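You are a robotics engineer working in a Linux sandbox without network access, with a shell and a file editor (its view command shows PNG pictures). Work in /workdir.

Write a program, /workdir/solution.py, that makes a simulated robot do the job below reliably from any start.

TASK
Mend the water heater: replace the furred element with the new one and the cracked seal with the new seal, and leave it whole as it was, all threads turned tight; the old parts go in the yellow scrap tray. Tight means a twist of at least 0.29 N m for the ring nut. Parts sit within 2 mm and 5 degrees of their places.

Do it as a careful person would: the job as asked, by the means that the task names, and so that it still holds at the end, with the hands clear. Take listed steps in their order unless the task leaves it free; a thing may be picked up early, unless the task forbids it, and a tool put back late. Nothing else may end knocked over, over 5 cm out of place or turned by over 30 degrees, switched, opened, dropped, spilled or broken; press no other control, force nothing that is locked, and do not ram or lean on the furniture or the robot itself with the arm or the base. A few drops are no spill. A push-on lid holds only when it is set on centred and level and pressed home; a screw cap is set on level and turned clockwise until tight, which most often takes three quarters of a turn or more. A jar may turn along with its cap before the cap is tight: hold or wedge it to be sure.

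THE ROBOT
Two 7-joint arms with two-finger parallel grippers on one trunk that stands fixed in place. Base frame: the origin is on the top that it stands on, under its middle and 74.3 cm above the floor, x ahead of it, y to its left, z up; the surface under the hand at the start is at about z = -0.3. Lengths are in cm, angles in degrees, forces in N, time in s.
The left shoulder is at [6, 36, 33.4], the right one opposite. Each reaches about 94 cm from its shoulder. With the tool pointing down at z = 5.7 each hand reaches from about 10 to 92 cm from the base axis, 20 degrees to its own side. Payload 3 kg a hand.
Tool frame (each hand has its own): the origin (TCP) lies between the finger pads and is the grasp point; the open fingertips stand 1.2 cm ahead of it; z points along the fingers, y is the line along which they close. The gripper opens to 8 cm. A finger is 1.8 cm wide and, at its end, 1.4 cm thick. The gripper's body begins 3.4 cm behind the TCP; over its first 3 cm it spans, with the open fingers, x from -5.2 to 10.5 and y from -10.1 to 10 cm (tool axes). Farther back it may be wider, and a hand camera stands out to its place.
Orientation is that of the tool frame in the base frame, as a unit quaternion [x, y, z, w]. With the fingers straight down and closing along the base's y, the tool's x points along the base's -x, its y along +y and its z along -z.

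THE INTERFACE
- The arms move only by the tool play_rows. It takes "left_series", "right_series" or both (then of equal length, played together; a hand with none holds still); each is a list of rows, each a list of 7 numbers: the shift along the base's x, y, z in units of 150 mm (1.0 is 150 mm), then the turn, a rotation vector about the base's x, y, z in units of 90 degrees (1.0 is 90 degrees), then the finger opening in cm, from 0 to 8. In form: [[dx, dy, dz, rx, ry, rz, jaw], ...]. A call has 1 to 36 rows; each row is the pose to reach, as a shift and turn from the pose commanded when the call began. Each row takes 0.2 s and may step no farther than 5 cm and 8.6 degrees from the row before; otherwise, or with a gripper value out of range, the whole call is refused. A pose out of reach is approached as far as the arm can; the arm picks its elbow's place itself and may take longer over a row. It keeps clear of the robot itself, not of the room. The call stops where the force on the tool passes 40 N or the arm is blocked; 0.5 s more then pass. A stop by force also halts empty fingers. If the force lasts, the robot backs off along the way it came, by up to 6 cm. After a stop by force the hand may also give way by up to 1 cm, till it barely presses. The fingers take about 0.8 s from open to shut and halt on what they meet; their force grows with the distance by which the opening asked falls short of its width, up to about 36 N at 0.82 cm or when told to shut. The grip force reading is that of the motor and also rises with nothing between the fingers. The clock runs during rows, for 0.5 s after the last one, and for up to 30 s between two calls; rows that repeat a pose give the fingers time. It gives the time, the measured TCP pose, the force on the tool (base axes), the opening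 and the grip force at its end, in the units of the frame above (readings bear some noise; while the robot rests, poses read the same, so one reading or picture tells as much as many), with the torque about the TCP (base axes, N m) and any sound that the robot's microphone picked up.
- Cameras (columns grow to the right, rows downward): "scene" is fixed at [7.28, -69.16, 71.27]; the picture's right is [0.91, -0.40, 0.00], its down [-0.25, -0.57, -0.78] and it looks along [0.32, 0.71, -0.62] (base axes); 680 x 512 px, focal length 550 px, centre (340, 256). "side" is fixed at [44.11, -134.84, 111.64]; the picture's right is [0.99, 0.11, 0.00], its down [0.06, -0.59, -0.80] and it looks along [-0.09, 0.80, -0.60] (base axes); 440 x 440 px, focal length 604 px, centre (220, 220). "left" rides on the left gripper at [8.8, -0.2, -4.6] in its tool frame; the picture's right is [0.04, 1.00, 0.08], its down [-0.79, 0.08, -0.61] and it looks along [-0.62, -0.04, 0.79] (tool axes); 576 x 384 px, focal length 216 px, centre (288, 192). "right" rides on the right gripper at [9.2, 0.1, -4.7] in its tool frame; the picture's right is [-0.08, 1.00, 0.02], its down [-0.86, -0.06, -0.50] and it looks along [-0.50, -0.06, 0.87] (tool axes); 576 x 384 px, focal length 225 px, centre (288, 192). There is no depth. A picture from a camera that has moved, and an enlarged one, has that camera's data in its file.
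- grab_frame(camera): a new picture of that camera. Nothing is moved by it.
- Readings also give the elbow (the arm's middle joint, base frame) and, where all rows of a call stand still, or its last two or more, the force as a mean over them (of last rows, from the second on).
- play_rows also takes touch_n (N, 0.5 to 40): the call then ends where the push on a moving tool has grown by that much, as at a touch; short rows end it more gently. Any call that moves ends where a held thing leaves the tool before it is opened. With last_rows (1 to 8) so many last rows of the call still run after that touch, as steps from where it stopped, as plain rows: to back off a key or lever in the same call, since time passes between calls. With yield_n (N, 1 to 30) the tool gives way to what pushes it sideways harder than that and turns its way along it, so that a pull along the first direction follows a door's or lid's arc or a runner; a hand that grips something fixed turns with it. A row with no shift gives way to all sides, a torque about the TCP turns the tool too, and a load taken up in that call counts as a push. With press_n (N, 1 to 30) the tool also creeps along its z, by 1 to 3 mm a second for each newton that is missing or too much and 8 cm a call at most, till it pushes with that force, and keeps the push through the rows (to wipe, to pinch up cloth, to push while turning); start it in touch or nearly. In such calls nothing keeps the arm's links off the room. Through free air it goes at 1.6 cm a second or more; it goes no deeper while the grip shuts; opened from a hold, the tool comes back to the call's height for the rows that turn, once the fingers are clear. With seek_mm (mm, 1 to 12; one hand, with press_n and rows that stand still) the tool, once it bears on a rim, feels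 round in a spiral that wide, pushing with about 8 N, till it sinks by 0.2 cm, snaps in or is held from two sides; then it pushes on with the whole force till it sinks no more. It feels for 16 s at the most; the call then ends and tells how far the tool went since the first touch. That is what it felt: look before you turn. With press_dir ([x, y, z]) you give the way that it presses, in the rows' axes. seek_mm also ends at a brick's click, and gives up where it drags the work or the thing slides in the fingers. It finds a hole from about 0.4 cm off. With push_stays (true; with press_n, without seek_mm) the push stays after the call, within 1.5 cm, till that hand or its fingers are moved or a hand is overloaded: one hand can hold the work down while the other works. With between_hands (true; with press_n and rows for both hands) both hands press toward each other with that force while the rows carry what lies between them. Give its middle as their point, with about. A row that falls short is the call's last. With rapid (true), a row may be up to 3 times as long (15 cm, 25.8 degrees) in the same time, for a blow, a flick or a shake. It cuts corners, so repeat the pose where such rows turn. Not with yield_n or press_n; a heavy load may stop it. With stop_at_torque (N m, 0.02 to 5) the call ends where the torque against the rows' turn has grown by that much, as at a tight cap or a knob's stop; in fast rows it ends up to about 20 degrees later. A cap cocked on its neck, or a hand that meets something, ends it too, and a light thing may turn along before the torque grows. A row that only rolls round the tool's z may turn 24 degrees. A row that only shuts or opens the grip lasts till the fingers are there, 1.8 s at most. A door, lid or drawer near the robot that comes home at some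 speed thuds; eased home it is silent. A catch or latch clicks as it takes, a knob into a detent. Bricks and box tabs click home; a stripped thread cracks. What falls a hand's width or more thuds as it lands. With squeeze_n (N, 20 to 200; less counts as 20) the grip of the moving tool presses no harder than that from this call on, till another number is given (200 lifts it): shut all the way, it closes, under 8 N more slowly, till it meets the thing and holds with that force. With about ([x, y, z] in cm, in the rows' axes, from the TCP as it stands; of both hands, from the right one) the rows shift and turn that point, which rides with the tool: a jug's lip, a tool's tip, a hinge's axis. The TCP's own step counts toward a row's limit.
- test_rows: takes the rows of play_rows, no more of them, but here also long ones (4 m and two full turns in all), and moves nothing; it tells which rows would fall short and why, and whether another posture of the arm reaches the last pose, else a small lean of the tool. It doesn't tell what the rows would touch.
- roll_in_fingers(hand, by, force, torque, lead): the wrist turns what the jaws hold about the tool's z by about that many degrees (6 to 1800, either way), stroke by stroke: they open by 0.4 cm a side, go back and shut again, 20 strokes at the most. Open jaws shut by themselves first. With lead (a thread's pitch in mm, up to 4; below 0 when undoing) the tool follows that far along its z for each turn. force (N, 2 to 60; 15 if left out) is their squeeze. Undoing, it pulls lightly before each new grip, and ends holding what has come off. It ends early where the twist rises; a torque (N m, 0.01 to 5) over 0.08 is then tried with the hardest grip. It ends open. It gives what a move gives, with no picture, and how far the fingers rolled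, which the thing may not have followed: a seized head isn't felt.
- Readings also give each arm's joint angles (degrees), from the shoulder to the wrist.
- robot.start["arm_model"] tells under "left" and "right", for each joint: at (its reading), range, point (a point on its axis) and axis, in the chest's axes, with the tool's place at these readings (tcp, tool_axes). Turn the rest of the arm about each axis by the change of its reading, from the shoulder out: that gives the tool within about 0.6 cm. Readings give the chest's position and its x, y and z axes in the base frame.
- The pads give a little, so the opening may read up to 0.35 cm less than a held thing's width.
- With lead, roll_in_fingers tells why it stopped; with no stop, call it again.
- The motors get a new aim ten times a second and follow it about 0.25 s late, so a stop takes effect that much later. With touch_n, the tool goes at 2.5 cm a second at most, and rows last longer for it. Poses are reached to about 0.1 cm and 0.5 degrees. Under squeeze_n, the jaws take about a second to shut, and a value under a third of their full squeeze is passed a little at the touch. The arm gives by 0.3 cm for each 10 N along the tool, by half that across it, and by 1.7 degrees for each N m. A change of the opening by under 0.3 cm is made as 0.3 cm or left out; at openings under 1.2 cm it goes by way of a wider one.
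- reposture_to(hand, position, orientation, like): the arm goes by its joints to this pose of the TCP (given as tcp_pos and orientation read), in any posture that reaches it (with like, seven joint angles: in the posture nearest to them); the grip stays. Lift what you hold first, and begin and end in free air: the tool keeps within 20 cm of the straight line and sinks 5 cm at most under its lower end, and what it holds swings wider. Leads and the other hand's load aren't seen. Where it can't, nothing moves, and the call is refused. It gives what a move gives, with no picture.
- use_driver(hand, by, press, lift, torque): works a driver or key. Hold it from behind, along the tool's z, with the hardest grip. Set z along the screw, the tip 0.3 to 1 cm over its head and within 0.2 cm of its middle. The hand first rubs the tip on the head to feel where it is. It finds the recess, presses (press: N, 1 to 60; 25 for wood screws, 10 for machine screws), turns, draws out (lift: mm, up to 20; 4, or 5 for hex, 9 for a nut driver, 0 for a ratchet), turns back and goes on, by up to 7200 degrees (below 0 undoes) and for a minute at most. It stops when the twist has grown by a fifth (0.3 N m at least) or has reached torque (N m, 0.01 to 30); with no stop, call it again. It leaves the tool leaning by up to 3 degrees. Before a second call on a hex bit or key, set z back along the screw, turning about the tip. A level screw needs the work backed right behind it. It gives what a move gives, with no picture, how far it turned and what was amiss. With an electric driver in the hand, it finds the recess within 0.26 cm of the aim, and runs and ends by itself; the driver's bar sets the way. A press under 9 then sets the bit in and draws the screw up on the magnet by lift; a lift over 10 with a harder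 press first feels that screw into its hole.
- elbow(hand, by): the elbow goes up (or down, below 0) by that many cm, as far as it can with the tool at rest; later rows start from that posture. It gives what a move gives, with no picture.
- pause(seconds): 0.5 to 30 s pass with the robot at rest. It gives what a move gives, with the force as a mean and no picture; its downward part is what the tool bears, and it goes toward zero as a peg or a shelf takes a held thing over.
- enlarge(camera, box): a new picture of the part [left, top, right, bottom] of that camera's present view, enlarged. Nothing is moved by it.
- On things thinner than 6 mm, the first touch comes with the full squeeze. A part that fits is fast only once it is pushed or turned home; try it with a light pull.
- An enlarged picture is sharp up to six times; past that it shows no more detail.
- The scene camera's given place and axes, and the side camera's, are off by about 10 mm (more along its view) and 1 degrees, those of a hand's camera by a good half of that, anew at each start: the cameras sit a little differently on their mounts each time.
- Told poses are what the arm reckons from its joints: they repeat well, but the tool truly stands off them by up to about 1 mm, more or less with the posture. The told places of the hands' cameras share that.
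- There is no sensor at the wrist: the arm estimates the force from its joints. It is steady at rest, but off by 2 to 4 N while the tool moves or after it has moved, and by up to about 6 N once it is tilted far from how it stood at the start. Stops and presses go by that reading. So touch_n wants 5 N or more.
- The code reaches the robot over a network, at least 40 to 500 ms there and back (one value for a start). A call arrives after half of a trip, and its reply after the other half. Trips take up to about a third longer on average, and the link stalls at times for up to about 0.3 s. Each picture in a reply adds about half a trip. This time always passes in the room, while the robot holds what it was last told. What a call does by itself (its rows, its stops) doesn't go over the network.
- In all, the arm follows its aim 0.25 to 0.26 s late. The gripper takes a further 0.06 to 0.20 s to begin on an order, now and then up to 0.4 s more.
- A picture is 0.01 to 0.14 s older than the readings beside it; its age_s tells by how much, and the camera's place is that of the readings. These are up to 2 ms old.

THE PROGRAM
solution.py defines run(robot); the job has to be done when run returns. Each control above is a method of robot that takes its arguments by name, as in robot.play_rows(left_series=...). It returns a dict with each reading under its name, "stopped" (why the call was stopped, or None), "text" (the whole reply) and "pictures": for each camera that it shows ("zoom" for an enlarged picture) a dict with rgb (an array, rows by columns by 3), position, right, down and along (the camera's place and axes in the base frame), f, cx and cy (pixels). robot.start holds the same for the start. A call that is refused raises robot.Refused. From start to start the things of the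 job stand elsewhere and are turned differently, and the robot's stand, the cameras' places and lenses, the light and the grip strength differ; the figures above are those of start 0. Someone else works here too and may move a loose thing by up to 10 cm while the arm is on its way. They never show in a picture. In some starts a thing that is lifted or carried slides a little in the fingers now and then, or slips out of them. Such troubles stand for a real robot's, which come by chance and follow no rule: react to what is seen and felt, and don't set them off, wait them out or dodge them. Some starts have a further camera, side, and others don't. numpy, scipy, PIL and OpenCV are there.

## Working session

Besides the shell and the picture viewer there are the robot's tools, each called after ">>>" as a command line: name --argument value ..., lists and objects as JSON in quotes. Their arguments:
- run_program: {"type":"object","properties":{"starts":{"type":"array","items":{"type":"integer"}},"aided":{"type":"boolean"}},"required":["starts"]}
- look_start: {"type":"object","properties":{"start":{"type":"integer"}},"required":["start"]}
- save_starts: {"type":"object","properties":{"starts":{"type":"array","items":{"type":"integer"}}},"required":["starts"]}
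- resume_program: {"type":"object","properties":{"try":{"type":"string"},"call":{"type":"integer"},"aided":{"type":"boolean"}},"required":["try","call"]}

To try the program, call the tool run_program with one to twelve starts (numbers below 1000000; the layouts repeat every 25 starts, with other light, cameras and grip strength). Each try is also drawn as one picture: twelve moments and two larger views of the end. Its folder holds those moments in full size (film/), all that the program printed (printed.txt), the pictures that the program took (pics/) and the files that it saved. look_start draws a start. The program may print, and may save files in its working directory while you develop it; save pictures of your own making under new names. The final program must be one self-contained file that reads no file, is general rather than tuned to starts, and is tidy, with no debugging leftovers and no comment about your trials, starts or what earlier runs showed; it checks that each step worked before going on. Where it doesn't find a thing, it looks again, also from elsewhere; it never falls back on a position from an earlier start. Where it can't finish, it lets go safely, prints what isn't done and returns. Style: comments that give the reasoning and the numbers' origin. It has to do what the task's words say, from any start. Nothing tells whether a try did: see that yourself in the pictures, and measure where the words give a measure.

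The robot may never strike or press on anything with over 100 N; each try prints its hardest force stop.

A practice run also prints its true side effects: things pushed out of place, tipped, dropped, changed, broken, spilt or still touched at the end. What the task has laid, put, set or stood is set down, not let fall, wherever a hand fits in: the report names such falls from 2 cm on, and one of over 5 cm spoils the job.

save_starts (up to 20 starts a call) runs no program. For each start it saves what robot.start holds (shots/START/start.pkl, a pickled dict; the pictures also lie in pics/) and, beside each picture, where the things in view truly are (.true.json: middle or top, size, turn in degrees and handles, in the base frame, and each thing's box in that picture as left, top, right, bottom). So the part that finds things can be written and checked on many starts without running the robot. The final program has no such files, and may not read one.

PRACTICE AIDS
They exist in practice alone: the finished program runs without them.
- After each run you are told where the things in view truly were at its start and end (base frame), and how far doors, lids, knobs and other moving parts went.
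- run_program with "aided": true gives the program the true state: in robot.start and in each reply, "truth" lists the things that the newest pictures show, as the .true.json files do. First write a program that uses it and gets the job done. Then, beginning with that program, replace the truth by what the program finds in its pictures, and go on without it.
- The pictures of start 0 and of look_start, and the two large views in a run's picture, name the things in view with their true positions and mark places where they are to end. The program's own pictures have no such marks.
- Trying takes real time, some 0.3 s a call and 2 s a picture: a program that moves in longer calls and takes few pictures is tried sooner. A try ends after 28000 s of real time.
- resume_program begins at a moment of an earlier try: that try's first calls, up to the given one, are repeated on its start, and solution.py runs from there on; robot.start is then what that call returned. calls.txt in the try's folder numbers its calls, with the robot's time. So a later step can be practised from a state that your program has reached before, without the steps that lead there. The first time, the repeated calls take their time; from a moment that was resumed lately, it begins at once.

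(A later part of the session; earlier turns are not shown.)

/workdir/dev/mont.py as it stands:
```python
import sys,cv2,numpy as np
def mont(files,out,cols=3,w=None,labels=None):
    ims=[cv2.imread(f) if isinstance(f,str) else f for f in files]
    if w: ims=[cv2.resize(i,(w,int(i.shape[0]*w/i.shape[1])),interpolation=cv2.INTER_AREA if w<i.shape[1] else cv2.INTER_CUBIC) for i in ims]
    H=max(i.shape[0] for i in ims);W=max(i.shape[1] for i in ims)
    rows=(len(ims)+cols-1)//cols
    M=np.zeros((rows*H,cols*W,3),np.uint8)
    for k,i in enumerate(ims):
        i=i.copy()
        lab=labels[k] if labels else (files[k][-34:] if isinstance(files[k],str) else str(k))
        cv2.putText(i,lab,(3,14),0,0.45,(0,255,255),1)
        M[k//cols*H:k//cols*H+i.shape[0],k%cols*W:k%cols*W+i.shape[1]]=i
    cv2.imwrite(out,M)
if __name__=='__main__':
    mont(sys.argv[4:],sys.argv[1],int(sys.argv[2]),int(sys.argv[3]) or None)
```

```bash
cd /workdir && wc -l dev/src/* && cat dev/src/g_job.py
```

```text
   139 dev/src/a_geom.py
   220 dev/src/b_motion.py
   267 dev/src/c_vision.py
    63 dev/src/d_things.py
    49 dev/src/dev_head.py
     9 dev/src/dev_tail.py
   294 dev/src/e_bench.py
   364 dev/src/f_pilot.py
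   385 dev/src/g_job.py
   222 dev/src/stub_job.py
     1 dev/src/stub_known.py
  2013 total


# ----------------------------------------------------------------------------
# The job
# ----------------------------------------------------------------------------

HOVER, CLOSE = 9.0, 3.5  # heights over a grip from which the part is measured: the two views lie 15 degrees apart
ATTEMPTS = 15            # for each step: fetching a fallen part and turning it upright may take five
STROKE = 220             # of the wrist's 330 degrees; the rest is left to the elbow's drift
PITCH, THREAD = 0.3, 1.1  # the neck's thread: the distance between its turns, and its length
TIGHT = 0.45             # N m: the 0.29 asked for, and half as much again for the reading's noise


class Job:
    def __init__(self, robot):
        self.robot = robot
        self.bench = Bench()
        self.pilot = Pilot(robot, self.bench)
        self.scout = Scout(self.pilot, self.bench)
        self.pin_yaw = 0.0  # how the old element's pins stood in the heater

    @property
    def arm(self):
        return self.pilot.arm

    def run(self):
        bench = self.bench
        steps = [('find the heater and the parts', self.look_round),
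                 ('take the ring nut off', lambda: self.transfer(bench.nut, self.bench_places)),
                 ('put the furred element in the tray', lambda: self.transfer(bench.old_element, self.tray_places)),
                 ('put the cracked seal in the tray', lambda: self.transfer(bench.old_seal, self.tray_places)),
                 ('fit the new seal', lambda: self.transfer(bench.new_seal, self.heater_places)),
                 ('fit the new element', lambda: self.transfer(bench.new_element, self.heater_places)),
                 ('screw the ring nut on tight', lambda: self.transfer(bench.nut, self.heater_places)),
                 ('see that the old parts are still in the tray', self.tidy_up)]
        del steps[:[n for n, _ in steps].index(STATE.get('step', steps[0][0]))]  # DEV
        try:
            while steps:
                self.persist(*steps[0])
                steps.pop(0)
            print('The heater is mended, and the old parts are in the tray.')
        except GiveUp as reason:
            print(f'Stopped: {reason}. Not done: ' + '; '.join(name for name, _ in steps) + '.')
        self.withdraw()

    def persist(self, name, attempt):
        """Repeats an attempt at a step till it says that the step is done."""
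        self.pilot.tried.clear()
        for _ in range(ATTEMPTS):
            DBG('==', name, 'call', STATE['n']); CHECKPOINT(self, name)  # DEV
            try:
                if attempt():
                    return
            except (Setback, self.robot.Refused, ValueError, cv2.error) as setback:  # the last two: a fit broke down
                if not isinstance(setback, Setback): print('Trying: CRASH', traceback.format_exc())  # DEV
                print(f'Trying again to {name}: {setback}.')
                self.recover()
        raise GiveUp(f'no attempt to {name} worked')

    def look_round(self):
        self.scout.explore()
        self.pin_yaw = turn_between(self.bench.heater.pose, self.bench.old_element.pose)[2]
        for thing in (self.bench.tray, self.bench.new_seal, self.bench.new_element):
            self.require(thing)  # better not to open the heater than to leave it open
        return True

    def tidy_up(self):
        bench = self.bench
        old_parts = [bench.old_element, bench.old_seal]
        if not self.pilot.load:
            self.scout.survey([bench.tray] + old_parts)
        strays = [part for part in old_parts if part is self.pilot.load or not bench.in_tray(part)]
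        if strays:
            self.transfer(self.pilot.load or strays[0], self.tray_places)
        return not strays

    @staticmethod
    def require(thing):
        if not thing.found:
            raise GiveUp(f'the {thing.name} is nowhere to be seen')

    def transfer(self, part, places):
        """Takes a part to one of its places or, where no single grip leads there, to a place on the
        bench from which the next attempt stands a better chance. Returns whether it has arrived."""
        goals = [places, self.bench_places, self.turning_places]
        if not self.pilot.load:
            self.scout.survey(self.bench.loose_things())
            self.require(part)
            if places == self.tray_places and self.bench.in_tray(part):
                return True
            part.unsure = isinstance(part, Element) and lean(part.pose) > 10  # its pins show only when it stands
            self.pick(part, goals)
        self.measure_load()
        return self.put(part, goals) == places

    # -- where parts go: rows of cost and pose ---------------------------------

    def bench_places(self, part):
        return self.free_places(part, [tip for tip in part.STAGES if tip < 45])

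    def turning_places(self, part):
        return self.free_places(part, [tip for tip in part.STAGES if tip > 45])

    def makeshift_places(self, part):
        """Just as it hangs in the fingers, for want of anything better."""
        return self.free_places(part, [lean(self.arm.pose @ self.pilot.in_hand)])

    def free_places(self, part, tips):
        return self.bench.free_places(part, tips, [arm.shoulder for arm in self.pilot.arms])

    def ways_down(self, part, places):
        """The ways to set the held part on a kind of place, the best first. Where it is
        only laid down to be taken anew, it also counts how well it can then be stood up."""
        ways = self.pilot.placings(part, self.arm, self.pilot.in_hand, places(part))
        if places != self.turning_places:
            return ways
        upright = self.bench_places(part)

        def with_next_grip(way):
            part.pose = way.place
            return way.cost + next((grip.cost for grip in self.pilot.pickings(part, upright, AMPLE)), 100)

        return sorted(itertools.islice(ways, 80), key=with_next_grip)

    def tray_places(self, part):
        """An element stands taller than the gripper clears, so it has to leave room to put the seal in after it."""
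        bench = self.bench
        self.require(bench.tray)
        places = [place for tip in part.STAGES for place in bench.tray_places(part, tip)]
        if bench.old_seal not in bench.stack or part is bench.old_seal:
            return places
        _, height, aside = bench.old_seal.grips()[-1]
        in_hand = np.linalg.inv(pointing_down(height * Z) @ shift(aside * Y))
        ways = self.pilot.placings(bench.old_seal, self.arm, in_hand, bench.tray_places(bench.old_seal, 0))
        hands = [carry(way.tool, self.arm.body_points[::3])[:, :2] for way in itertools.islice(ways, 150)]
        if not hands:
            return places
        room = functools.cache(lambda x, y: length(np.array(hands) - (x, y)).min(axis=1).max())
        return [(cost + 5 * max(0, 5 - room(*pose[:2, 3].round(1))) ** 2, pose) for cost, pose in places]

    def heater_places(self, part):
        """The nut starts on top of its thread. The element's pins are to stand as the old ones did."""
        if part.unsure:
            return []
        seat = shift(THREAD * part.scale * Z * isinstance(part, Nut)) @ self.bench.seat(part)
        held_element = isinstance(self.pilot.load, Element)  # its pins are found only as it is picked up
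        return [(0, seat @ turn((self.pin_yaw + yaw) * Z)) for yaw in range(0, 360, 180 if held_element else 20)]

    # -- picking up and setting down ---------------------------------------------

    def approach(self, choices, height):
        """Takes a hand to a height over the best choice that it can reach. Returns that choice, if any."""
        best = list(itertools.islice(choices, 20))
        for choice in sorted(best, key=lambda each: each.arm is not best[0].arm):
            self.pilot.use(choice.arm)
            if not choice.arm.calibrated:
                self.scout.calibrate()
            if self.pilot.travel(choice.tool, height):
                self.pilot.tried.append(choice.tool)
                DBG('  go', choice.arm.name, np.round(place_of(choice.tool), 1), [np.round(v) for v in choice.arm.yaw_and_swing(choice.tool)], 'cost %.1f' % choice.cost, choice.label and np.round(choice.label, 1))  # DEV
                return choice
        return None

    def pick(self, part, goals):
        """Grips a part so that it can go to the first possible kind of place, and lifts it free."""
        for margin, places in itertools.product((AMPLE, NARROW), goals):
            choice = self.approach(self.pilot.pickings(part, places(part), margin), HOVER)
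            if choice:
                break
        else:
            part.found = part in self.bench.stack  # a loose part is to be measured anew
            raise Setback(f'no hand can get at the {part.name}')
        arm, grip, views = self.arm, np.linalg.inv(choice.place) @ choice.tool, []
        arm.set_jaw(part.opening)
        for height in (HOVER, CLOSE):
            arm.move(shift(height * Z) @ part.pose @ grip, pace=2)
            views.append(self.bench.close_up(arm, part, part.pose))
            if not part.locate(views, [part.pose]):
                self.lose(part)
                raise Setback(f'the {part.name} is not where it was')
            if length(place_of(part.pose @ grip - choice.tool)) > 1 or length(turn_between(choice.place, part.pose)) > 8:
                raise Setback(f'the {part.name} lies otherwise than the grip was chosen for')
        if isinstance(part, Element) and not part.unsure:
            tool = part.pose @ grip
            part.find_pins(views)
            grip = np.linalg.inv(part.pose) @ tool

        on_heater = length((part.pose - self.bench.seat(part))[:2, 3]) < 1
        if on_heater and isinstance(part, Nut):
            self.unscrew(part)
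        else:
            tool = part.pose @ grip
            if self.lower(tool, 0.5) > 0.3:
                raise Setback(f'the fingers met something on the way down to the {part.name}')
            self.shut_on(part)
        self.pilot.load, self.pilot.in_hand = part, np.linalg.inv(arm.pose) @ part.pose
        if part in self.bench.stack:
            self.bench.stack.remove(part)
        # A push fit lets go by 25 N, so a harder pull means that the part has snagged.
        if arm.rise(2 + part.SLEEVE * part.scale * on_heater, pace=0.5, touch_n=32):
            raise Setback(f'the {part.name} does not come free')

    def shut_on(self, part):
        self.arm.set_jaw(0)
        if not part.fills(self.arm.gap):
            raise Setback(f'the fingers shut to {self.arm.gap} cm, which is not the {part.name}')

    def measure_load(self):
        """Measures how the part now lies in the fingers: it may have slid, or swung about
        their closing line. Returns whether the picture was clear enough for that."""
        pilot, arm, part = self.pilot, self.arm, self.pilot.load
        if arm.gap < part.WIDTH / 2:
            raise Setback(f'the {part.name} has left the fingers')
        part.pose = arm.pose @ pilot.in_hand
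        if isinstance(part, Element) and unit(place_of(arm.mount)) @ pilot.in_hand[:3, 2] > np.cos(np.radians(17)):
            part.unsure = True  # seen end on, its head hides all the rest
            return False
        swings = [arm.pose @ turn(angle * Y) @ pilot.in_hand for angle in range(-96, 97, 8)]
        seen = part.locate([self.bench.close_up(arm, part, part.pose)], [part.pose] + swings)
        DBG('   in hand', np.round(place_of(np.linalg.inv(arm.pose) @ part.pose - pilot.in_hand), 2), np.round(turn_between(pilot.in_hand, np.linalg.inv(arm.pose) @ part.pose), 1))  # DEV
        pilot.in_hand = np.linalg.inv(arm.pose) @ part.pose
        return seen

    def lower(self, tool, pace, beyond=0.0, slack=0.3):
        """Goes down to a tool pose, or beyond it, till something bears the hand. Returns the height left.

        The force reading jumps when the arm sets off, so a touch more than slack
        above the pose counts only when it comes again at the same height."""
        arm, last = self.arm, np.inf
        while True:
            try:
                touched = arm.move(shift(-beyond * Z) @ tool, pace, touch_n=TOUCH_N)
            except Overload:  # a hard thing meeting another may jolt the reading past the limit at once
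                touched = True
            left = arm.pose[2, 3] - tool[2, 3]
            DBG('   lower', touched, round(left, 2))  # DEV
            if not touched or left < slack or left > last - 0.2:
                return left
            last = left
            arm.move(shift((left + 0.5) * Z) @ tool)

    def put(self, part, goals):
        """Sets the held part on the first kind of place that can be reached, and returns that kind."""
        pilot, arm, bench = self.pilot, self.arm, self.bench
        for places in goals + [self.makeshift_places]:
            depth = part.SLEEVE * part.scale if places == self.heater_places else 0
            heights = (depth + 3, depth + 0.7) if depth else (HOVER,)  # where it is measured: twice for the heater
            choice = self.approach(self.ways_down(part, places), heights[0])
            if choice:
                break
        else:
            raise GiveUp(f'there is no place to set the {part.name} down')
        if places == self.tray_places and not bench.tray.shows_in(look(arm)):
            before = bench.tray.pose
            self.scout.survey([bench.tray])
            if not (bench.tray.found and length(place_of(bench.tray.pose - before)) < 1 and pilot.travel(choice.tool, HOVER)):
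                raise Setback('the tray has been moved')
        tool = choice.tool
        for height in heights:
            arm.move(shift(height * Z) @ tool, pace=2)
            if not self.measure_load() and depth:
                part.unsure = True
                raise Setback(f'the {part.name} cannot be made out in the fingers')
            tool = choice.place @ np.linalg.inv(pilot.in_hand)
            if length(place_of(tool - choice.tool)) > 1 or length(turn_between(choice.tool, tool)) > 8:
                raise Setback(f'the {part.name} has slid in the fingers')
        above = depth + 0.6 if depth else 3
        arm.move(shift(above * Z) @ tool)
        if above > 1 and self.lower(shift(0.6 * Z) @ tool, 0.3) > 0.3 or self.lower(tool, 0.12, beyond=0.8) > 0.35:
            raise Setback(f'the {part.name} caught on something on the way down')

        pilot.load, part.pose = None, choice.place
        if places == self.heater_places and isinstance(part, Nut):
            self.screw_down(part)
        self.let_go(part)
        view = bench.close_up(arm, part, part.pose)
        if not part.locate([view], [part.pose]):
            self.lose(part)
            raise Setback(f'the {part.name} did not stay where it was put')
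        if places == self.heater_places:
            self.check_seat(part, view)
        return places

    def let_go(self, part):
        self.arm.set_jaw(part.release)
        self.arm.rise(5, pace=1)

    def lose(self, part):
        part.found = False
        part.missed_at.append(place_of(part.pose))
        if part in self.bench.stack:
            self.bench.stack.remove(part)

    def check_seat(self, part, view):
        """The task allows 2 mm and 5 degrees. Seal and element may ride a little higher till the nut draws them down."""
        if isinstance(part, Element):
            part.find_pins([view])
        seat = self.bench.seat(part) @ turn(self.pin_yaw * Z)
        neck = (SEAL_SEAT - part.SEAT) * part.scale * Z
        offset = carry(part.pose, neck) - carry(seat, neck)
        twist = wrap(turn_between(seat, part.pose)[2], 180) * isinstance(part, Element)
        DBG('  seat', part.name, np.round(offset, 2), 'lean %.1f twist %.1f' % (lean(part.pose), twist))  # DEV
        if (length(offset[:2]) > 0.2 or offset[2] > (0.2 if isinstance(part, Nut) else 0.35)
                or lean(part.pose) > 6 or abs(twist) > 3):
            raise Setback(f'the {part.name} does not sit right')
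        self.bench.stack.append(part)

    # -- the ring nut ------------------------------------------------------------

    def regrip(self, nut, yaw):
        """Takes a new grip on the nut, turned by yaw from the middle of the wrist's range."""
        place = np.r_[self.bench.heater.pose[:2, 3], nut.pose[2, 3] + nut.grips()[0][1]]
        tool = pointing_down(place, self.arm.middle_yaw(place) + yaw)
        self.arm.set_jaw(nut.opening)
        self.arm.move(shift((self.arm.pose[2, 3] - place[2]) * Z) @ tool)
        self.arm.move(tool, pace=1)
        self.shut_on(nut)

    def twist(self, nut, angle, pace, **options):
        """Turns the gripped nut along its thread. Returns whether a torque that was asked for stopped it."""
        before = self.arm.yaw_and_swing(self.arm.pose)[0]
        stopped = self.arm.roll(angle, pace, PITCH, **options)
        rise = nut.pose[2, 3] - self.bench.seat(nut)[2, 3] + PITCH * (self.arm.yaw_and_swing(self.arm.pose)[0] - before) / 360
        nut.pose = shift(np.clip(rise, 0, THREAD * nut.scale) * Z) @ self.bench.seat(nut)
        return stopped

    def unscrew(self, nut):
        """Turns the nut anticlockwise, stroke by stroke, till it follows a light pull. Ends holding it."""
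        for _ in range(2 * int(THREAD / PITCH * 360 / STROKE + 1)):  # twice what the thread takes
            with contextlib.suppress(Overload):  # an arm that grips a fixed thing may shudder; a new grip ends it
                self.regrip(nut, -STROKE / 2)
                self.twist(nut, STROKE, 12)
                if not self.arm.rise(0.8, pace=0.1, touch_n=8):
                    nut.pose = shift(0.8 * Z) @ nut.pose
                    return
        raise Setback('the ring nut does not come off')

    def screw_down(self, nut):
        """Turns the nut clockwise till it has stopped the hand three times running. A fast stroke
        is also stopped by the jolt of setting off, so only slow turns from a new grip prove it tight."""
        arm, refusals, yaw = self.arm, 0, -STROKE / 2
        for _ in range(40):
            if yaw < 20 - STROKE / 2:
                yaw = STROKE / 2
            with contextlib.suppress(Overload):
                self.regrip(nut, yaw)
                if refusals:
                    stopped = self.twist(nut, -15, 1.5, stop_at_torque=TIGHT)
                else:
                    stopped = self.twist(nut, -STROKE / 2 - yaw, 7, stop_at_torque=0.35)
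                refusals = refusals + 1 if stopped else 0
            if refusals == 3:
                return
            yaw = arm.yaw_and_swing(arm.pose)[0] - arm.middle_yaw(place_of(arm.pose))
        raise Setback('the ring nut does not come tight')

    # -- when something has gone wrong ---------------------------------------------

    def recover(self):
        """Gets the hand clear after a setback, and notes a part that it has lost."""
        pilot, arm = self.pilot, self.arm
        arm.read(self.robot.pause(seconds=2))  # what has fallen comes to rest
        if pilot.load and arm.gap < 0.5 * pilot.load.WIDTH:
            pilot.load.pose = arm.pose @ pilot.in_hand
            self.lose(pilot.load)
            pilot.load = None
        with contextlib.suppress(Setback):  # the next attempt starts from wherever the hand has got to
            if not pilot.load:
                arm.set_jaw(max(arm.jaw, arm.gap + 1))
            arm.rise(np.clip(self.bench.level + 25 - arm.pose[2, 3], 0, 10), pace=1)

    def withdraw(self):
        """Sets down by touch whatever is still held, and lifts the hand clear."""
        pilot, arm, part = self.pilot, self.arm, self.pilot.load
        with contextlib.suppress(Setback):
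            if part:
                places = self.bench_places(part) + self.turning_places(part) + self.makeshift_places(part)
                self.approach(pilot.placings(part, arm, pilot.in_hand, places), HOVER)
                self.lower(shift((self.bench.level - arm.pose[2, 3]) * Z) @ arm.pose, 0.3)
                self.let_go(part)
            arm.rise(max(0, self.bench.level + 35 - arm.pose[2, 3]))


def run(robot):
    Job(robot).run()
```

```bash
cd /workdir && cat dev/lab2.py && cat dev/src/c_vision.py dev/src/d_things.py
```

```text
import sys, pickle, glob, time, json, os
sys.path.insert(0,'/workdir/dev')
from mont import mont
for f in ('a_geom','dev_head','b_motion','c_vision','d_things','e_bench','f_pilot','g_job'): exec(open(f'/workdir/dev/src/{f}.py').read())
np.set_printoptions(precision=2, suppress=True, linewidth=200, legacy='1.25')
def load(run):
    D=pickle.load(open(glob.glob(f'/workdir/runs/{run}/data.pkl')[0],'rb')); return D
def view_of(x):
    a=Arm.__new__(Arm); a.name=x['hand']; a.mount=np.linalg.inv(x['tool'])@camera_pose(x['pic']); a.camera_error=x['E']; a.gap=x['gap']; a.pose=x['tool']
    pic=dict(x['pic']); pic['rgb']=cv2.imdecode(pic['jpg'],1)[:,:,::-1]
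    v=View(a,pic); v.rgb=pic['rgb']; return v
def things(s=1):
    b=Bench(); b.heater.size=np.full(3,s); b.heater.pose=np.eye(4); b.stock()
    return {t.name:t for t in [b.heater,b.leaflet,b.wall,b.tray,b.stand]+b.parts}
def draw(v, items, zoom=1, mask=False):
    im=cv2.resize(v.rgb[:,:,::-1],None,fx=zoom,fy=zoom,interpolation=cv2.INTER_CUBIC)
    if mask: cv2.drawContours(im,[c*zoom for c in cv2.findContours(v.free,cv2.RETR_LIST,cv2.CHAIN_APPROX_SIMPLE)[0]],-1,(255,0,255),1)
    for k,(shape,pose) in enumerate(items):
        own,pts,n,tol=v.trace(shape,np.linalg.inv(v.pose)@pose)
        for p in v.pixels(pts): cv2.circle(im,tuple(np.int32(np.clip(((p+.5)*zoom-.5)*16,-9e4,9e4))),18,[(0,255,0),(255,128,0),(0,0,255),(255,0,255),(255,255,0),(0,255,255)][k%6],-1,cv2.LINE_AA,4)
    return im
if __name__=='__main__':
    # lab2.py cols width run:idx ...
    T=things(); ims=[]; labs=[]
    for a in sys.argv[3:]:
        run,idx=a.split(':'); D=load(run)
        for i in idx.split(','):
            x=D[int(i)]; ims.append(draw(view_of(x),[(T[n].shape,f) for n,f in x['fits']],mask=True)); labs.append(f'{run}#{i} {x["tag"]}')
    mont(ims,'/tmp/m.png',int(sys.argv[1]),int(sys.argv[2]) or None,labs)


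# ----------------------------------------------------------------------------
# Seeing. Colours change too much from bench to bench to rely on, so things are
# found and measured by laying the edges of their shapes over the pictures.
# ----------------------------------------------------------------------------

SHARP, ROUGH = 0.02, 0.08  # how far a real edge strays from its model: turned, or faceted or wound
FAINT_SLOPE = 4.0          # grey levels a pixel; grain and the mottling of the bench stay below it


class Lathe:
    """A body of revolution. Each corner of its section is (radius, height, rim, side):
    the tolerances of the rim there and of the side up to the next corner, 0 if unused."""

    CELL = 0.04  # the grain of the section's bitmap, which tells what the body hides

    def __init__(self, corners, offset=(0, 0, 0)):
        self.corners, self.offset = np.array(corners, float), np.array(offset, float)
        cells = np.round(self.corners[:, :2] / self.CELL).astype(np.int32) + (0, 1)
        self.section = np.zeros(cells.max(axis=0)[::-1] + 2, np.uint8)
        cv2.fillPoly(self.section, [cells], 1)

    def raised(self, height):
        return Lathe(self.corners, self.offset + height * Z)

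    def edges(self, eye, spacing):
        """Rows of point, tangent and tolerance along the rims and the two skylines."""
        eye = eye - self.offset
        rows = [np.zeros((0, 7))]
        for (radius, height, rim, side), (radius2, height2, _, _) in zip(self.corners, np.roll(self.corners, -1, 0)):
            if rim:
                out = spokes(max(8, int(2 * np.pi * radius / spacing)))
                rows.append(np.c_[out * radius + height * Z, np.cross(Z, out), np.full(len(out), rim)])
            if side:
                # The line of sight grazes the side where the side's normal is square to it.
                slope = (radius2 - radius) / (height2 - height)
                cosine = (radius + slope * (eye[2] - height)) / max(length(eye[:2]), 1e-6)
                for sign in (-1, 1) if abs(cosine) < 1 else ():
                    out = turn((heading(eye) + sign * np.degrees(np.arccos(cosine))) * Z)[:3, 0]
                    rows.append(straight_edge(out * radius + height * Z, out * radius2 + height2 * Z, spacing, side))
        return np.concatenate(rows) + np.r_[self.offset, 0, 0, 0, 0]

    def hides(self, eye, points):
        steps = np.geomspace(0.25, 14, 32)[:, None, None]
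        along = points - self.offset + steps * unit(eye - points)
        rows, columns = self.section.shape
        row = np.clip(np.round(along[..., 2] / self.CELL).astype(int) + 1, 0, rows - 1)
        # Two cells further out, so that a skyline is not hidden by the side it grazes.
        column = np.clip(np.round(length(along[..., :2]) / self.CELL).astype(int), 0, columns - 1)
        return (self.section[row, column] & self.section[row, np.minimum(column + 2, columns - 1)]).any(axis=0)


def straight_edge(start, end, spacing, tolerance):
    start, end = np.array(start, float), np.array(end, float)
    count = max(1, round(length(end - start) / spacing))
    shares = (np.arange(count)[:, None] + 0.5) / count
    return np.c_[start + shares * (end - start), np.tile(np.r_[unit(end - start), tolerance], (count, 1))]


class Shape:
    """What a thing shows of itself: turned bodies, chains of straight edges, and blocks that hide some."""

    def __init__(self, lathes=(), chains=(), blocks=(), spacing=0.3, tolerance=2 * SHARP):
        self.lathes, self.blocks, self.spacing = lathes, blocks, spacing
        self.lines = [straight_edge(a, b, 2 * spacing, tolerance) for chain in chains for a, b in zip(chain, chain[1:])]

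    def outline(self, eye):
        """Points, tangents and tolerances of the edges in sight of an eye, all in the shape's own frame."""
        rows = np.concatenate(self.lines + [lathe.edges(eye, self.spacing) for lathe in self.lathes])
        seen = length(np.cross(rows[:, 3:6], unit(eye - rows[:, :3]))) > 0.3  # not end on
        for lathe in self.lathes:
            seen[seen] = ~lathe.hides(eye, rows[seen, :3])
        for block in self.blocks:
            seen[seen] = ~block.hides(eye, rows[seen, :3], -0.1)
        seen[0] |= not seen.any()  # a wild guess may put the eye inside the shape; one point keeps the sums defined
        return rows[seen, :3], rows[seen, 3:6], rows[seen, 6]


class View:
    """A picture of a hand's camera, and the solids known to screen parts of it.
    Its pose follows what is learnt about the camera's seat."""

    def __init__(self, arm, picture, screens=()):
        self.arm, self.told, self.screens = arm, camera_pose(picture), screens
        self.focal = picture['f']
        self.centre = np.array([picture['cx'], picture['cy']]) - 0.5  # to array indices
        self.image = cv2.GaussianBlur(np.float32(picture['rgb']), (0, 0), 0.9)
        self.fields = {}
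        SNAP(self, picture)  # DEV
        self.free = np.zeros(self.image.shape[:2], np.uint8)
        self.free[3:-3, 3:-3] = 1
        to_camera = np.linalg.inv(arm.mount @ arm.camera_error)
        for box in arm.finger_boxes(arm.gap) + [((-2.2, -10.3, -4.5), (2.2, 10.3, -3.4))]:
            corners = self.pixels(carry(to_camera, box_points(*box, spacing=99)))
            cv2.fillConvexPoly(self.free, cv2.convexHull(np.int32(corners)), 0)

    @property
    def pose(self):
        return self.told @ self.arm.camera_error

    def pixels(self, points):
        """The picture's column and row for points in the camera's frame."""
        return self.centre + self.focal * points[..., :2] / np.maximum(points[..., 2:], 0.5)

    def at(self, layer, pixels):
        height, width = self.free.shape
        return layer[np.clip(pixels[..., 1] + 0.5, 0, height - 1).astype(np.intp),
                     np.clip(pixels[..., 0] + 0.5, 0, width - 1).astype(np.intp)]

    def edge_field(self, slack):
        """For each pixel a vector that tells how surely an edge runs within slack pixels (its length,
        under 1) and which way (half its angle). Clutter averages out to nothing in it."""
        level = max(0, round(2 * np.log2(max(slack, 0.1))) + 1)
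        if level not in self.fields:
            slope = (cv2.Sobel(self.image, cv2.CV_32F, 1, 0) + 1j * cv2.Sobel(self.image, cv2.CV_32F, 0, 1)) / 8
            field = (slope ** 2).sum(axis=2)
            field = field / (np.abs(field) + FAINT_SLOPE ** 2) * self.free
            if level:
                spread = 2 ** (level / 2 - 1)
                field = cv2.GaussianBlur(field.real, (0, 0), spread) + 1j * cv2.GaussianBlur(field.imag, (0, 0), spread)
                field *= np.hypot(1, spread / 1.8)  # an edge is a ridge about 1.8 px wide; keep its height
                field /= np.maximum(1, np.abs(field))
            self.fields[level] = np.float32(np.dstack([field.real, field.imag]))
        return self.fields[level]

    def trace(self, shape, to_camera):
        """A shape's outline: own points, the same in the camera's frame, normals in the picture, tolerances."""
        own, tangents, tolerances = shape.outline(place_of(np.linalg.inv(to_camera)))
        points = carry(to_camera, own)
        along = unit(self.pixels(carry(to_camera, own + 0.05 * tangents)) - self.pixels(points))
        return own, points, along[:, ::-1] * (1, -1), tolerances

    def nearest_edges(self, pixels, normals, reach):
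        """Looks along each normal, up to reach pixels: the offset of the likeliest edge and its strength."""
        steps = np.linspace(-1, 1, 33)
        tangents = normals[:, ::-1] * (1, -1)
        profile = 0
        for aside in (-2, 0, 2):
            spots = (pixels + aside * tangents)[:, None] + (reach[:, None] * steps)[..., None] * normals[:, None]
            profile = profile + cv2.remap(self.image, np.float32(spots), None, cv2.INTER_CUBIC,
                                          borderMode=cv2.BORDER_REPLICATE) / 3
        slope = length(profile[:, 4:] - profile[:, :-4]) / (reach[:, None] / 4)
        left, middle, right = slope[:, :-2], slope[:, 1:-1], slope[:, 2:]
        strength = middle ** 2 / (middle ** 2 + FAINT_SLOPE ** 2) * ((middle > left) & (middle >= right))
        best = np.arange(len(pixels)), np.argmax(strength * middle ** 0.3 * np.exp(-1.5 * steps[3:-3] ** 2), axis=1)
        crest = (right - left)[best] / np.maximum(2 * (2 * middle - left - right)[best], 1e-6)
        return (steps[3:-3][best[1]] + np.clip(crest, -0.5, 0.5) / 16) * reach, strength[best]


def look(arm, shape=None, frame=None, screens=()):
    """A new picture from a hand's camera, enlarged round a shape if one is given."""
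    if shape is None:
        return View(arm, arm.robot.grab_frame(camera=arm.name)['pictures'][arm.name])
    lens = arm.robot.start['pictures'][arm.name]
    whole = np.array(lens['rgb'].shape[1::-1])
    to_camera = np.linalg.inv(arm.pose @ arm.mount @ arm.camera_error) @ frame
    points = carry(to_camera, shape.outline(place_of(np.linalg.inv(to_camera)))[0])
    points = np.r_[points + (1.2, 1.2, 0), points - (1.2, 1.2, 0)]  # it may not be quite where it is thought to be
    pixels = (lens['cx'], lens['cy']) + lens['f'] * points[:, :2] / np.maximum(points[:, 2:], 1)
    half = whole / 2 * np.clip((np.ptp(pixels, axis=0) / whole).max(), 1 / 5, 0.99)  # sharp up to six times
    middle = np.clip((pixels.min(axis=0) + pixels.max(axis=0)) / 2, half, whole - half)
    box = np.r_[middle - half, middle + half].astype(int).tolist()
    return View(arm, arm.robot.enlarge(camera=arm.name, box=box)['pictures']['zoom'], screens)


def mostly(scores):
    """The mean of the views' scores, leaving out one view in three, which may be blocked."""
    return np.sort(scores, axis=0)[len(scores) // 3:].mean(axis=0)


def match(shape, frame, views, offsets, slack):
    """For each offset of a frame, how well the shape's edges lie on the views', from 0 to 1."""
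    scores = []
    for view in views:
        from_base = np.linalg.inv(view.pose)
        _, points, normals, _ = view.trace(shape, from_base @ frame)
        stride = len(points) // 100 + 1
        points, normals = points[::stride], normals[::stride]
        x, y, depth = np.float32(points.T)[:, None] + np.float32(from_base[:3, :3] @ offsets.T)[..., None]
        spread = np.float32(view.focal) / np.maximum(depth, 0.5)
        pixels = x * spread + np.float32(view.centre[0]), y * spread + np.float32(view.centre[1])
        field = cv2.remap(view.edge_field(slack * float(spread.mean())), *pixels, cv2.INTER_NEAREST)
        doubled = (normals @ (1, 1j)) ** 2
        agreement = field.reshape(len(offsets), -1) @ np.float32(np.c_[doubled.real, doubled.imag]).ravel()
        seen = cv2.remap(view.free, *pixels, cv2.INTER_NEAREST).sum(axis=1)
        scores.append(agreement / np.maximum(seen, 0.6 * len(points)))
    return mostly(scores)


def sweep(shape, frames, views, reach, step, taken=()):
    """Slides each frame over a level square, except into solids that are taken.
    Returns each one at its best place, the best first, without near repeats."""
    ticks = np.arange(-round(reach / step), round(reach / step) + 1) * step
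    square = np.array([(x, y, 0) for x in ticks for y in ticks])
    found = []
    for frame in frames:
        offsets = square
        for solid in taken:
            if solid.distance(place_of(frame)) < 1.5 * reach:
                offsets = offsets[solid.distance(place_of(frame) + offsets + 0.8 * Z) > 0]
        if len(offsets):
            scores = match(shape, frame, views, offsets, step)
            found.append((scores.max(), shift(offsets[scores.argmax()]) @ frame))
    best = []
    for _, frame in sorted(found, key=lambda entry: -entry[0])[:100]:
        if all(length((frame - other)[:3, 3]) > 2 or length((frame - other)[:3, 1]) > 0.5 for other in best):
            best.append(frame)
    return best


class Sight:
    """The points of a shape's outline in one view, each paired with the likeliest edge within reach of it."""

    def __init__(self, view, shape, to_camera, reach):
        own, points, normals, tolerances = view.trace(shape, to_camera)
        pixels, grain = view.pixels(points), np.maximum(points[:, 2], 1) / view.focal
        tolerances = np.hypot(tolerances, 0.5 * grain)
        offsets, strengths = view.nearest_edges(pixels, normals, np.maximum((reach + tolerances) / grain, 3))
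        seen = view.at(view.free, pixels) > 0
        for screen in view.screens:
            seen &= ~screen.hides(place_of(view.pose), carry(view.pose, points), -0.1)
        self.view, self.count = view, len(own)
        self.own, self.edges = own[seen], (pixels + offsets[:, None] * normals)[seen]
        self.normals = (normals * grain[:, None])[seen]
        self.strengths, self.tolerances = strengths[seen], tolerances[seen]

    def misses(self, to_camera):
        return ((self.view.pixels(carry(to_camera, self.own)) - self.edges) * self.normals).sum(axis=1)

    def share(self, to_camera):
        """A glimpse proves little, so the share is never taken of less than half the outline."""
        found = (np.abs(self.misses(to_camera)) < 2 * self.tolerances) & (self.strengths > 0.35)
        return found.sum() / max(len(found), self.count / 2)


def fit(shape, views, to_cameras, spreads, reaches):
    """Adjusts numbers, each expected within its spread of zero, till the outline lies on the edges.

    to_cameras(numbers) gives the shape's pose in each view's camera frame. Edges are sought anew within
    each of the reaches. Returns the numbers and, for each view, the share of the outline that found its edge.
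    """
    steps = np.diag(spreads)[np.nonzero(spreads)]
    amounts = np.zeros(len(steps))
    for reach in reaches:
        sights = [Sight(view, shape, to_camera, reach) for view, to_camera in zip(views, to_cameras(amounts @ steps))]

        def misses(trial):
            return np.concatenate([sight.misses(pose) for sight, pose in zip(sights, to_cameras(trial @ steps))])

        miss = misses(amounts)
        rates = np.array([misses(amounts + 0.01 * one) - miss for one in np.eye(len(steps))]).T / 0.01
        strengths = np.concatenate([sight.strengths for sight in sights])
        scale = np.hypot(np.concatenate([sight.tolerances for sight in sights]), reach / 4)
        change = np.zeros(len(steps))
        for _ in range(4):
            # Stray edges fade out; neighbouring points err alike, so about eight count as one.
            weights = strengths / scale ** 2 / (1 + ((miss + rates @ change) / scale) ** 2) / 8
            change = np.linalg.solve(rates.T * weights @ rates + np.eye(len(steps)), -rates.T * weights @ miss - amounts)
        amounts = amounts + change
    numbers = amounts @ steps
    return numbers, np.array([sight.share(pose) for sight, pose in zip(sights, to_cameras(numbers))])


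def nudged(pose, numbers, pivot=0.0):
    """The pose shifted by numbers[:3], and turned by numbers[3:6] in its own axes about a point on its z axis."""
    return shift(numbers[:3]) @ pose @ shift(pivot * Z) @ turn(numbers[3:6]) @ shift(-pivot * Z)


# ----------------------------------------------------------------------------
# The shapes of the things, triangulated from close pictures. They give
# proportions only: sizes and places are measured when the job is done. Each
# part's frame is at the middle of its foot, with z along its axis.
# ----------------------------------------------------------------------------

NUT_BODY = Lathe([(2.5, 0, SHARP, 0), (2.91, 0, ROUGH, ROUGH), (2.91, 3.05, 0, 0), (2.82, 3.13, 2 * SHARP, 0),
                  (1.5, 3.13, SHARP, 0), (1.5, 2.64, 0, 0), (2.5, 2.64, 0, 0)])
SEAL_BODY = Lathe([(1.96, 0.13, SHARP, 0), (2.08, 0, 0, 0), (2.38, 0, SHARP, SHARP), (2.38, 0.9, SHARP, 0),
                   (2.08, 0.9, SHARP, 0), (1.96, 0.77, 0, 0)])
COIL = Lathe([(0, 0.27, 0, 0), (1.53, 0.27, ROUGH, ROUGH), (1.56, 7.91, 0, 0), (0, 7.91, 0, 0)])
FLANGE = Lathe([(0, 7.91, 0, 0), (2.3, 7.91, SHARP, SHARP), (2.28, 8.43, SHARP, 0), (0, 8.43, 0, 0)])
HEAD = Lathe([(0, 8.44, 0, 0), (1.37, 8.44, SHARP, SHARP), (1.37, 11.16, SHARP, 0), (1.17, 11.37, SHARP, 0),
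              (0, 11.37, 0, 0)])
PINS = [Lathe([(0, 11.37, 0, 0), (0.19, 11.37, SHARP, SHARP), (0.18, 11.88, SHARP, 0), (0, 11.88, 0, 0)], side * Y)
        for side in (-0.62, 0.62)]
TANK = Lathe([(1.77, 0.65, 0, 0), (2.38, 0.65, 0, 2 * SHARP), (2.38, 9.8, 0, 0), (1.77, 9.8, 0, 0)])
NECK = Lathe([(1.77, 9.8, 0, 0), (2.45, 9.8, 2 * SHARP, SHARP), (2.44, 11.22, 2 * SHARP, 0), (2.34, 11.32, 0, 0),
              (1.94, 11.32, 0, 0), (1.77, 11.63, SHARP, 0)])

# How high above the bench each part's foot sits in the whole heater.
SEAL_SEAT, ELEMENT_SEAT, NUT_SEAT = 11.32, 4.31, 10.22
CASING = [((6.9, -7.59, 0), (7.26, 7.59, 13.1)), ((4.12, -7.59, 0), (7.26, -7.3, 13.1)),
          ((4.12, 7.3, 0), (7.26, 7.59, 13.1))]


def heater_shape(*lathes):
    plate_top = [(x, y, 0.65) for x, y in ((7, -8.58), (-4.46, -8.58), (-4.46, 8.58), (7, 8.58))]
    casing_top = [(x, y, 13.1) for x, y in ((4.12, -7.59), (7.26, -7.59), (7.26, 7.59), (4.12, 7.59))]
    return Shape([TANK, *lathes], [plate_top, casing_top], [Solid.box(*box) for box in CASING])


WHOLE_HEATER = heater_shape(NUT_BODY.raised(NUT_SEAT), HEAD.raised(ELEMENT_SEAT))
HEATER_SOLIDS = [Solid.box((-4.46, -8.58, 0), (8.0, 8.58, 0.65)),   # plate
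                 Solid.box((4.12, -7.59, 0), (7.26, 7.59, 13.1)),   # casing
                 Solid.box((-0.8, -6.8, 0), (5.0, 6.8, 9.0)),       # pipes
                 Solid.drum(2.5, 0, SEAL_SEAT), Solid.drum(1.9, 0, 11.63)]
HEATER_NOOK = Solid.box((2, -10, 0), (10, 10, 13.1))  # what falls between the pipes and the casing is past reach

STAND = Shape([Lathe([(0, 0, 0, 0), (4.02, 0, 0, 0), (4.02, 0.62, 2 * SHARP, 0), (0, 0.62, 0, 0)]),
               Lathe([(1.8, 8.3, 0, 0), (2.6, 8.3, 0, 0), (2.6, 8.92, 2 * SHARP, 0), (1.8, 8.92, 2 * SHARP, 0)])],
              spacing=0.6)
STAND_SOLIDS = [Solid.drum(4.1, 0, 0.7), Solid.drum(2.8, 0, 9.0)]

TRAY_HALF, TRAY_RIM, TRAY_FLOOR = np.array([9.5, 8.5]), 3.0, 0.4
TRAY = Shape(chains=[[(*TRAY_HALF * corner, TRAY_RIM) for corner in ((1, 1), (-1, 1), (-1, -1), (1, -1), (1, 1))]],
             spacing=0.5, tolerance=2 * ROUGH)
TRAY_SOLIDS = [Solid.box((*-TRAY_HALF, 0), (*TRAY_HALF, TRAY_FLOOR))] + [
    Solid.box(low, (*TRAY_HALF, TRAY_RIM)).at(turn(yaw * Z))
    for low in ((8.6, -8.5, 0), (-9.5, 7.6, 0)) for yaw in (0, 180)]

# The leaflet leans back on an easel; its frame is at the middle of its lower edge.
LEAFLET = Shape(chains=[[(0, -21.3, 0.3), (0, 21.3, 0.3), (15.3, 21.3, 27), (15.3, -21.3, 27), (0, -21.3, 0.3)]],
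                spacing=1.2, tolerance=3 * ROUGH)
LEAFLET_SOLIDS = [Solid([unit(np.array([-27, 0, 15.3])), X, Y, -Y, Z], [0.8, 19.6, 21.8, 21.8, 27.5])]

WALL_FOOT = Shape(chains=[[(0, -25, 0), (0, 25, 0)]], spacing=1.0)
SIDE_WALL = Solid([-Y], [-50])  # the bench fills a corner, so a wall may rise just beside the left arm's foot
ROBOT_SOLIDS = [Solid.drum(6, -2, 10), Solid.drum(4, -2, 100)] + [
    solid.at(shift((6, side, 0))) for side in (-36, 36)
    for solid in (Solid.drum(8, -2, 25), Solid.box((-12, -10.5, -2), (10.5, 10.5, 1)))]
```

```bash
cd /workdir && grep -v "^\[[0-9 ]*\]       [rl] " runs/070_start206/log.txt | cut -c1-200 | sed -n '1,/== put the furred/p' | head -60; rm -f /tmp/m.png; python3 dev/lab2.py 2 700 runs/070_start206:54,55,56,58 2>&1 | tail -3
```

```text
[0 0] == find the heater and the parts call 0
[21 1]    straighten right [  20.   -6.   44.  100.  -12.   77. -114.] [  34.   -4.   30.  100.  -14.   77. -113.]
[26 7]   heater [0.9  0.77 0.78 0.78 0.75 0.49 0.39 0.49 0.56 0.51]
[26 7]   saw#3 heater  [35.   -3.13 -0.1 ] lean 0.0 yaw 5.8 s 0.996 [0.87 0.95 0.9  0.88] ERR [-0.1  -0.03  0.65] tilt 0 dyaw -0.2
[26 8]   find leaflet 12 [(1.0, [47.0, 19.0, -0.0]), (0.88, [49.0, 21.0, -0.0]), (0.81, [48.0, 17.0, -0.0])]
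[26 8]   saw#3 leaflet  [46.92 19.21 -0.1 ] lean 0.0 yaw -0.9 s 0.985 [1. 1. 1. 1.] ERR [ -0.12  -0.03 -12.7 ] tilt 0 dyaw 0.1
[26 9]   find wall 20 [(0.97, [76.0, -34.0, -0.0]), (0.94, [76.0, -29.0, -0.0]), (0.81, [76.0, -25.0, -0.0])]
[26 9]   saw#3 wall  [ 76.11 -33.99  -0.1 ] lean 0.0 yaw 5.8 s 1.000 [1.   0.94 0.   0.96] 
[40 9]   heater [0.94]
[40 9]   saw#5 heater  [35.1  -3.05 -0.01] lean 0.0 yaw 5.8 s 0.987 [0.93 0.94] ERR [0.   0.05 0.63] tilt 0 dyaw -0.2
[47 9]   heater [0.91]
[47 9]   saw#6 heater  [35.09 -3.06 -0.39] lean 0.0 yaw 5.6 s 0.994 [0.94 0.92 0.88] ERR [-0.01  0.04  0.34] tilt 0 dyaw -0.4
[52 9]   heater [0.92]
[52 9]   saw#7 heater  [35.03 -3.12 -0.74] lean 0.0 yaw 5.8 s 0.992 [0.94 0.92 0.89 0.92] ERR [-0.07 -0.02 -0.04] tilt 0 dyaw -0.2
[56 10]   heater [0.92]
[56 10]   saw#8 heater  [35.03 -3.1  -0.69] lean 0.0 yaw 6.1 s 0.991 [0.94 0.92 0.9  0.9  0.93] ERR [-0.07  0.    0.  ] tilt 0 dyaw 0.1
[61 10]   heater [0.91]
[61 10]   saw#9 heater  [35.03 -3.11 -0.67] lean 0.0 yaw 5.9 s 0.990 [0.94 0.92 0.89 0.9  0.89 0.91] ERR [-0.07 -0.01  0.02] tilt 0 dyaw -0.1
[65 11]   heater [0.91]
[65 11]   saw#10 heater  [35.03 -3.11 -0.69] lean 0.0 yaw 5.9 s 0.991 [0.93 0.92 0.88 0.9  0.89 0.91 0.94] ERR [-0.07 -0.01  0.  ] tilt 0 dyaw -0.1
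[65 11]   saw#10 furred element pins [35.03 -3.11  3.58] lean 0.0 yaw 6.0 s 0.991 [0.97 0.9  0.98 1.   0.93 0.98 0.95] ERR [-0.07 -0.01 -0.39] tilt 0 dyaw 0.0
[68 11]   survey 4 ['scrap tray', 'element stand', 'new element', 'new seal']
[68 12]   find scrap tray 12 [(0.99, [18.0, 16.0, -1.0]), (0.98, [18.0, 16.0, -1.0]), (0.89, [19.0, 16.0, -1.0])]
[68 12]   saw#11 scrap tray  [17.66 16.35 -0.69] lean 0.0 yaw 14.8 s 0.921 [1.   0.97 0.96 1.  ] ERR [ 0.16 -0.05 -0.49] tilt None dyaw -0.2
[68 13]   find element stand 12 [(0.96, [49.0, -13.0, -1.0]), (0.6, [19.0, -19.0, -1.0]), (0.46, [61.0, 42.0, -1.0])]
[68 13]   saw#11 element stand  [ 49.06 -13.29  -0.69] lean 0.0 yaw 0.0 s 0.983 [0.94 0.95 0.99 0.93] ERR [-0.14 -0.09 -4.49] tilt 0 dyaw 38.0
[68 14]   find new element 12 [(0.91, [19.0, -19.0, -1.0]), (0.64, [22.0, -9.0, -1.0]), (0.45, [45.0, -14.0, -1.0])]
[68 16]   saw#12 new element  [ 19.52 -19.16  -0.57] lean 0.2 yaw -0.0 s 0.991 [0.91 0.89 0.92 0.9  0.89] ERR [-0.06 -0.06 -0.23] tilt 0 dyaw -46.0
[68 17]   find new seal 12 [(0.85, [21.0, -8.0, -1.0]), (0.65, [26.0, 12.0, -1.0]), (0.62, [18.0, -20.0, -1.0])]
[68 18]   saw#13 new seal  [21.25 -8.39 -0.98] lean 2.2 yaw 0.0 s 0.991 [0.69 0.86 0.9  0.83 0.83] ERR [-0.07  0.   -0.33] tilt 0 dyaw 57.0
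[68 18] == take the ring nut off call 45
[77 18]   survey 1 []
[85 19]   go right [35.  -3.1 12.4] [156.0, array([-0.,  0., -0.])] cost 0.6 [3. 0. 0.]
[87 19]   saw#15 ring nut  [35.01 -3.1   9.39] lean 0.3 yaw 5.9 s 0.991 [0.91] ERR [-0.09  0.01 -0.06] tilt 0 dyaw -0.1
[89 20]   saw#16 ring nut  [35.01 -3.09  9.32] lean 0.5 yaw 5.9 s 0.991 [0.92 0.9 ] ERR [-0.1   0.01 -0.13] tilt 0 dyaw -0.1
[180 20]   saw#17 ring nut  [35.02 -3.15 19.02] lean 0.5 yaw 5.9 s 0.991 [0.99] ERR [-0.09 -0.06 -0.13] tilt 0 dyaw -20.1
[180 20]    in hand [-0.08  0.02 -0.02] [ 0.1  0.5 -0. ]
[180 20]    route 0 30 [[35, -3, 21], [33, -8, 20], [33, -14, 14], [35, -19, 11], [38, -24, 6], [40, -29, 6]]
[188 20]   go right [ 41.  -30.2   2.3] [78.0, array([ 0., -0.,  0.])] cost 9.1 None
[189 20]   saw#18 ring nut  [ 41.04 -30.12   8.31] lean 0.3 yaw -120.0 s 0.991 [0.92] ERR [-0.06  0.08 -0.14] tilt 0 dyaw -20.0
[189 20]    in hand [ 0.04 -0.03  0.02] [-0.  0.  0.]
[193 20]    lower False 0.0
[196 20]    lower True -0.07
[199 20]   saw#19 ring nut  [ 41.05 -30.13  -0.75] lean 0.5 yaw -120.0 s 0.991 [0.94] ERR [-0.05 -0.01 -0.09] tilt 0 dyaw -20.0
[199 20] == put the furred element in the tray call 104
    D=pickle.load(open(glob.glob(f'/workdir/runs/{run}/data.pkl')[0],'rb')); return D
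                       ~~~~~~~~~~~~~~~~~~~~~~~~~~~~~~~~~~~~~~~~~~^^^
IndexError: list index out of range
```

```bash
cd /workdir && rm -f /tmp/m.png; python3 dev/lab2.py 2 700 070_start206:54,55,56,58 2>&1 | tail -3; ls -la /tmp/m.png
```

```text
-rw-r--r-- 1 agent agent 1507952 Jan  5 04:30 /tmp/m.png
```

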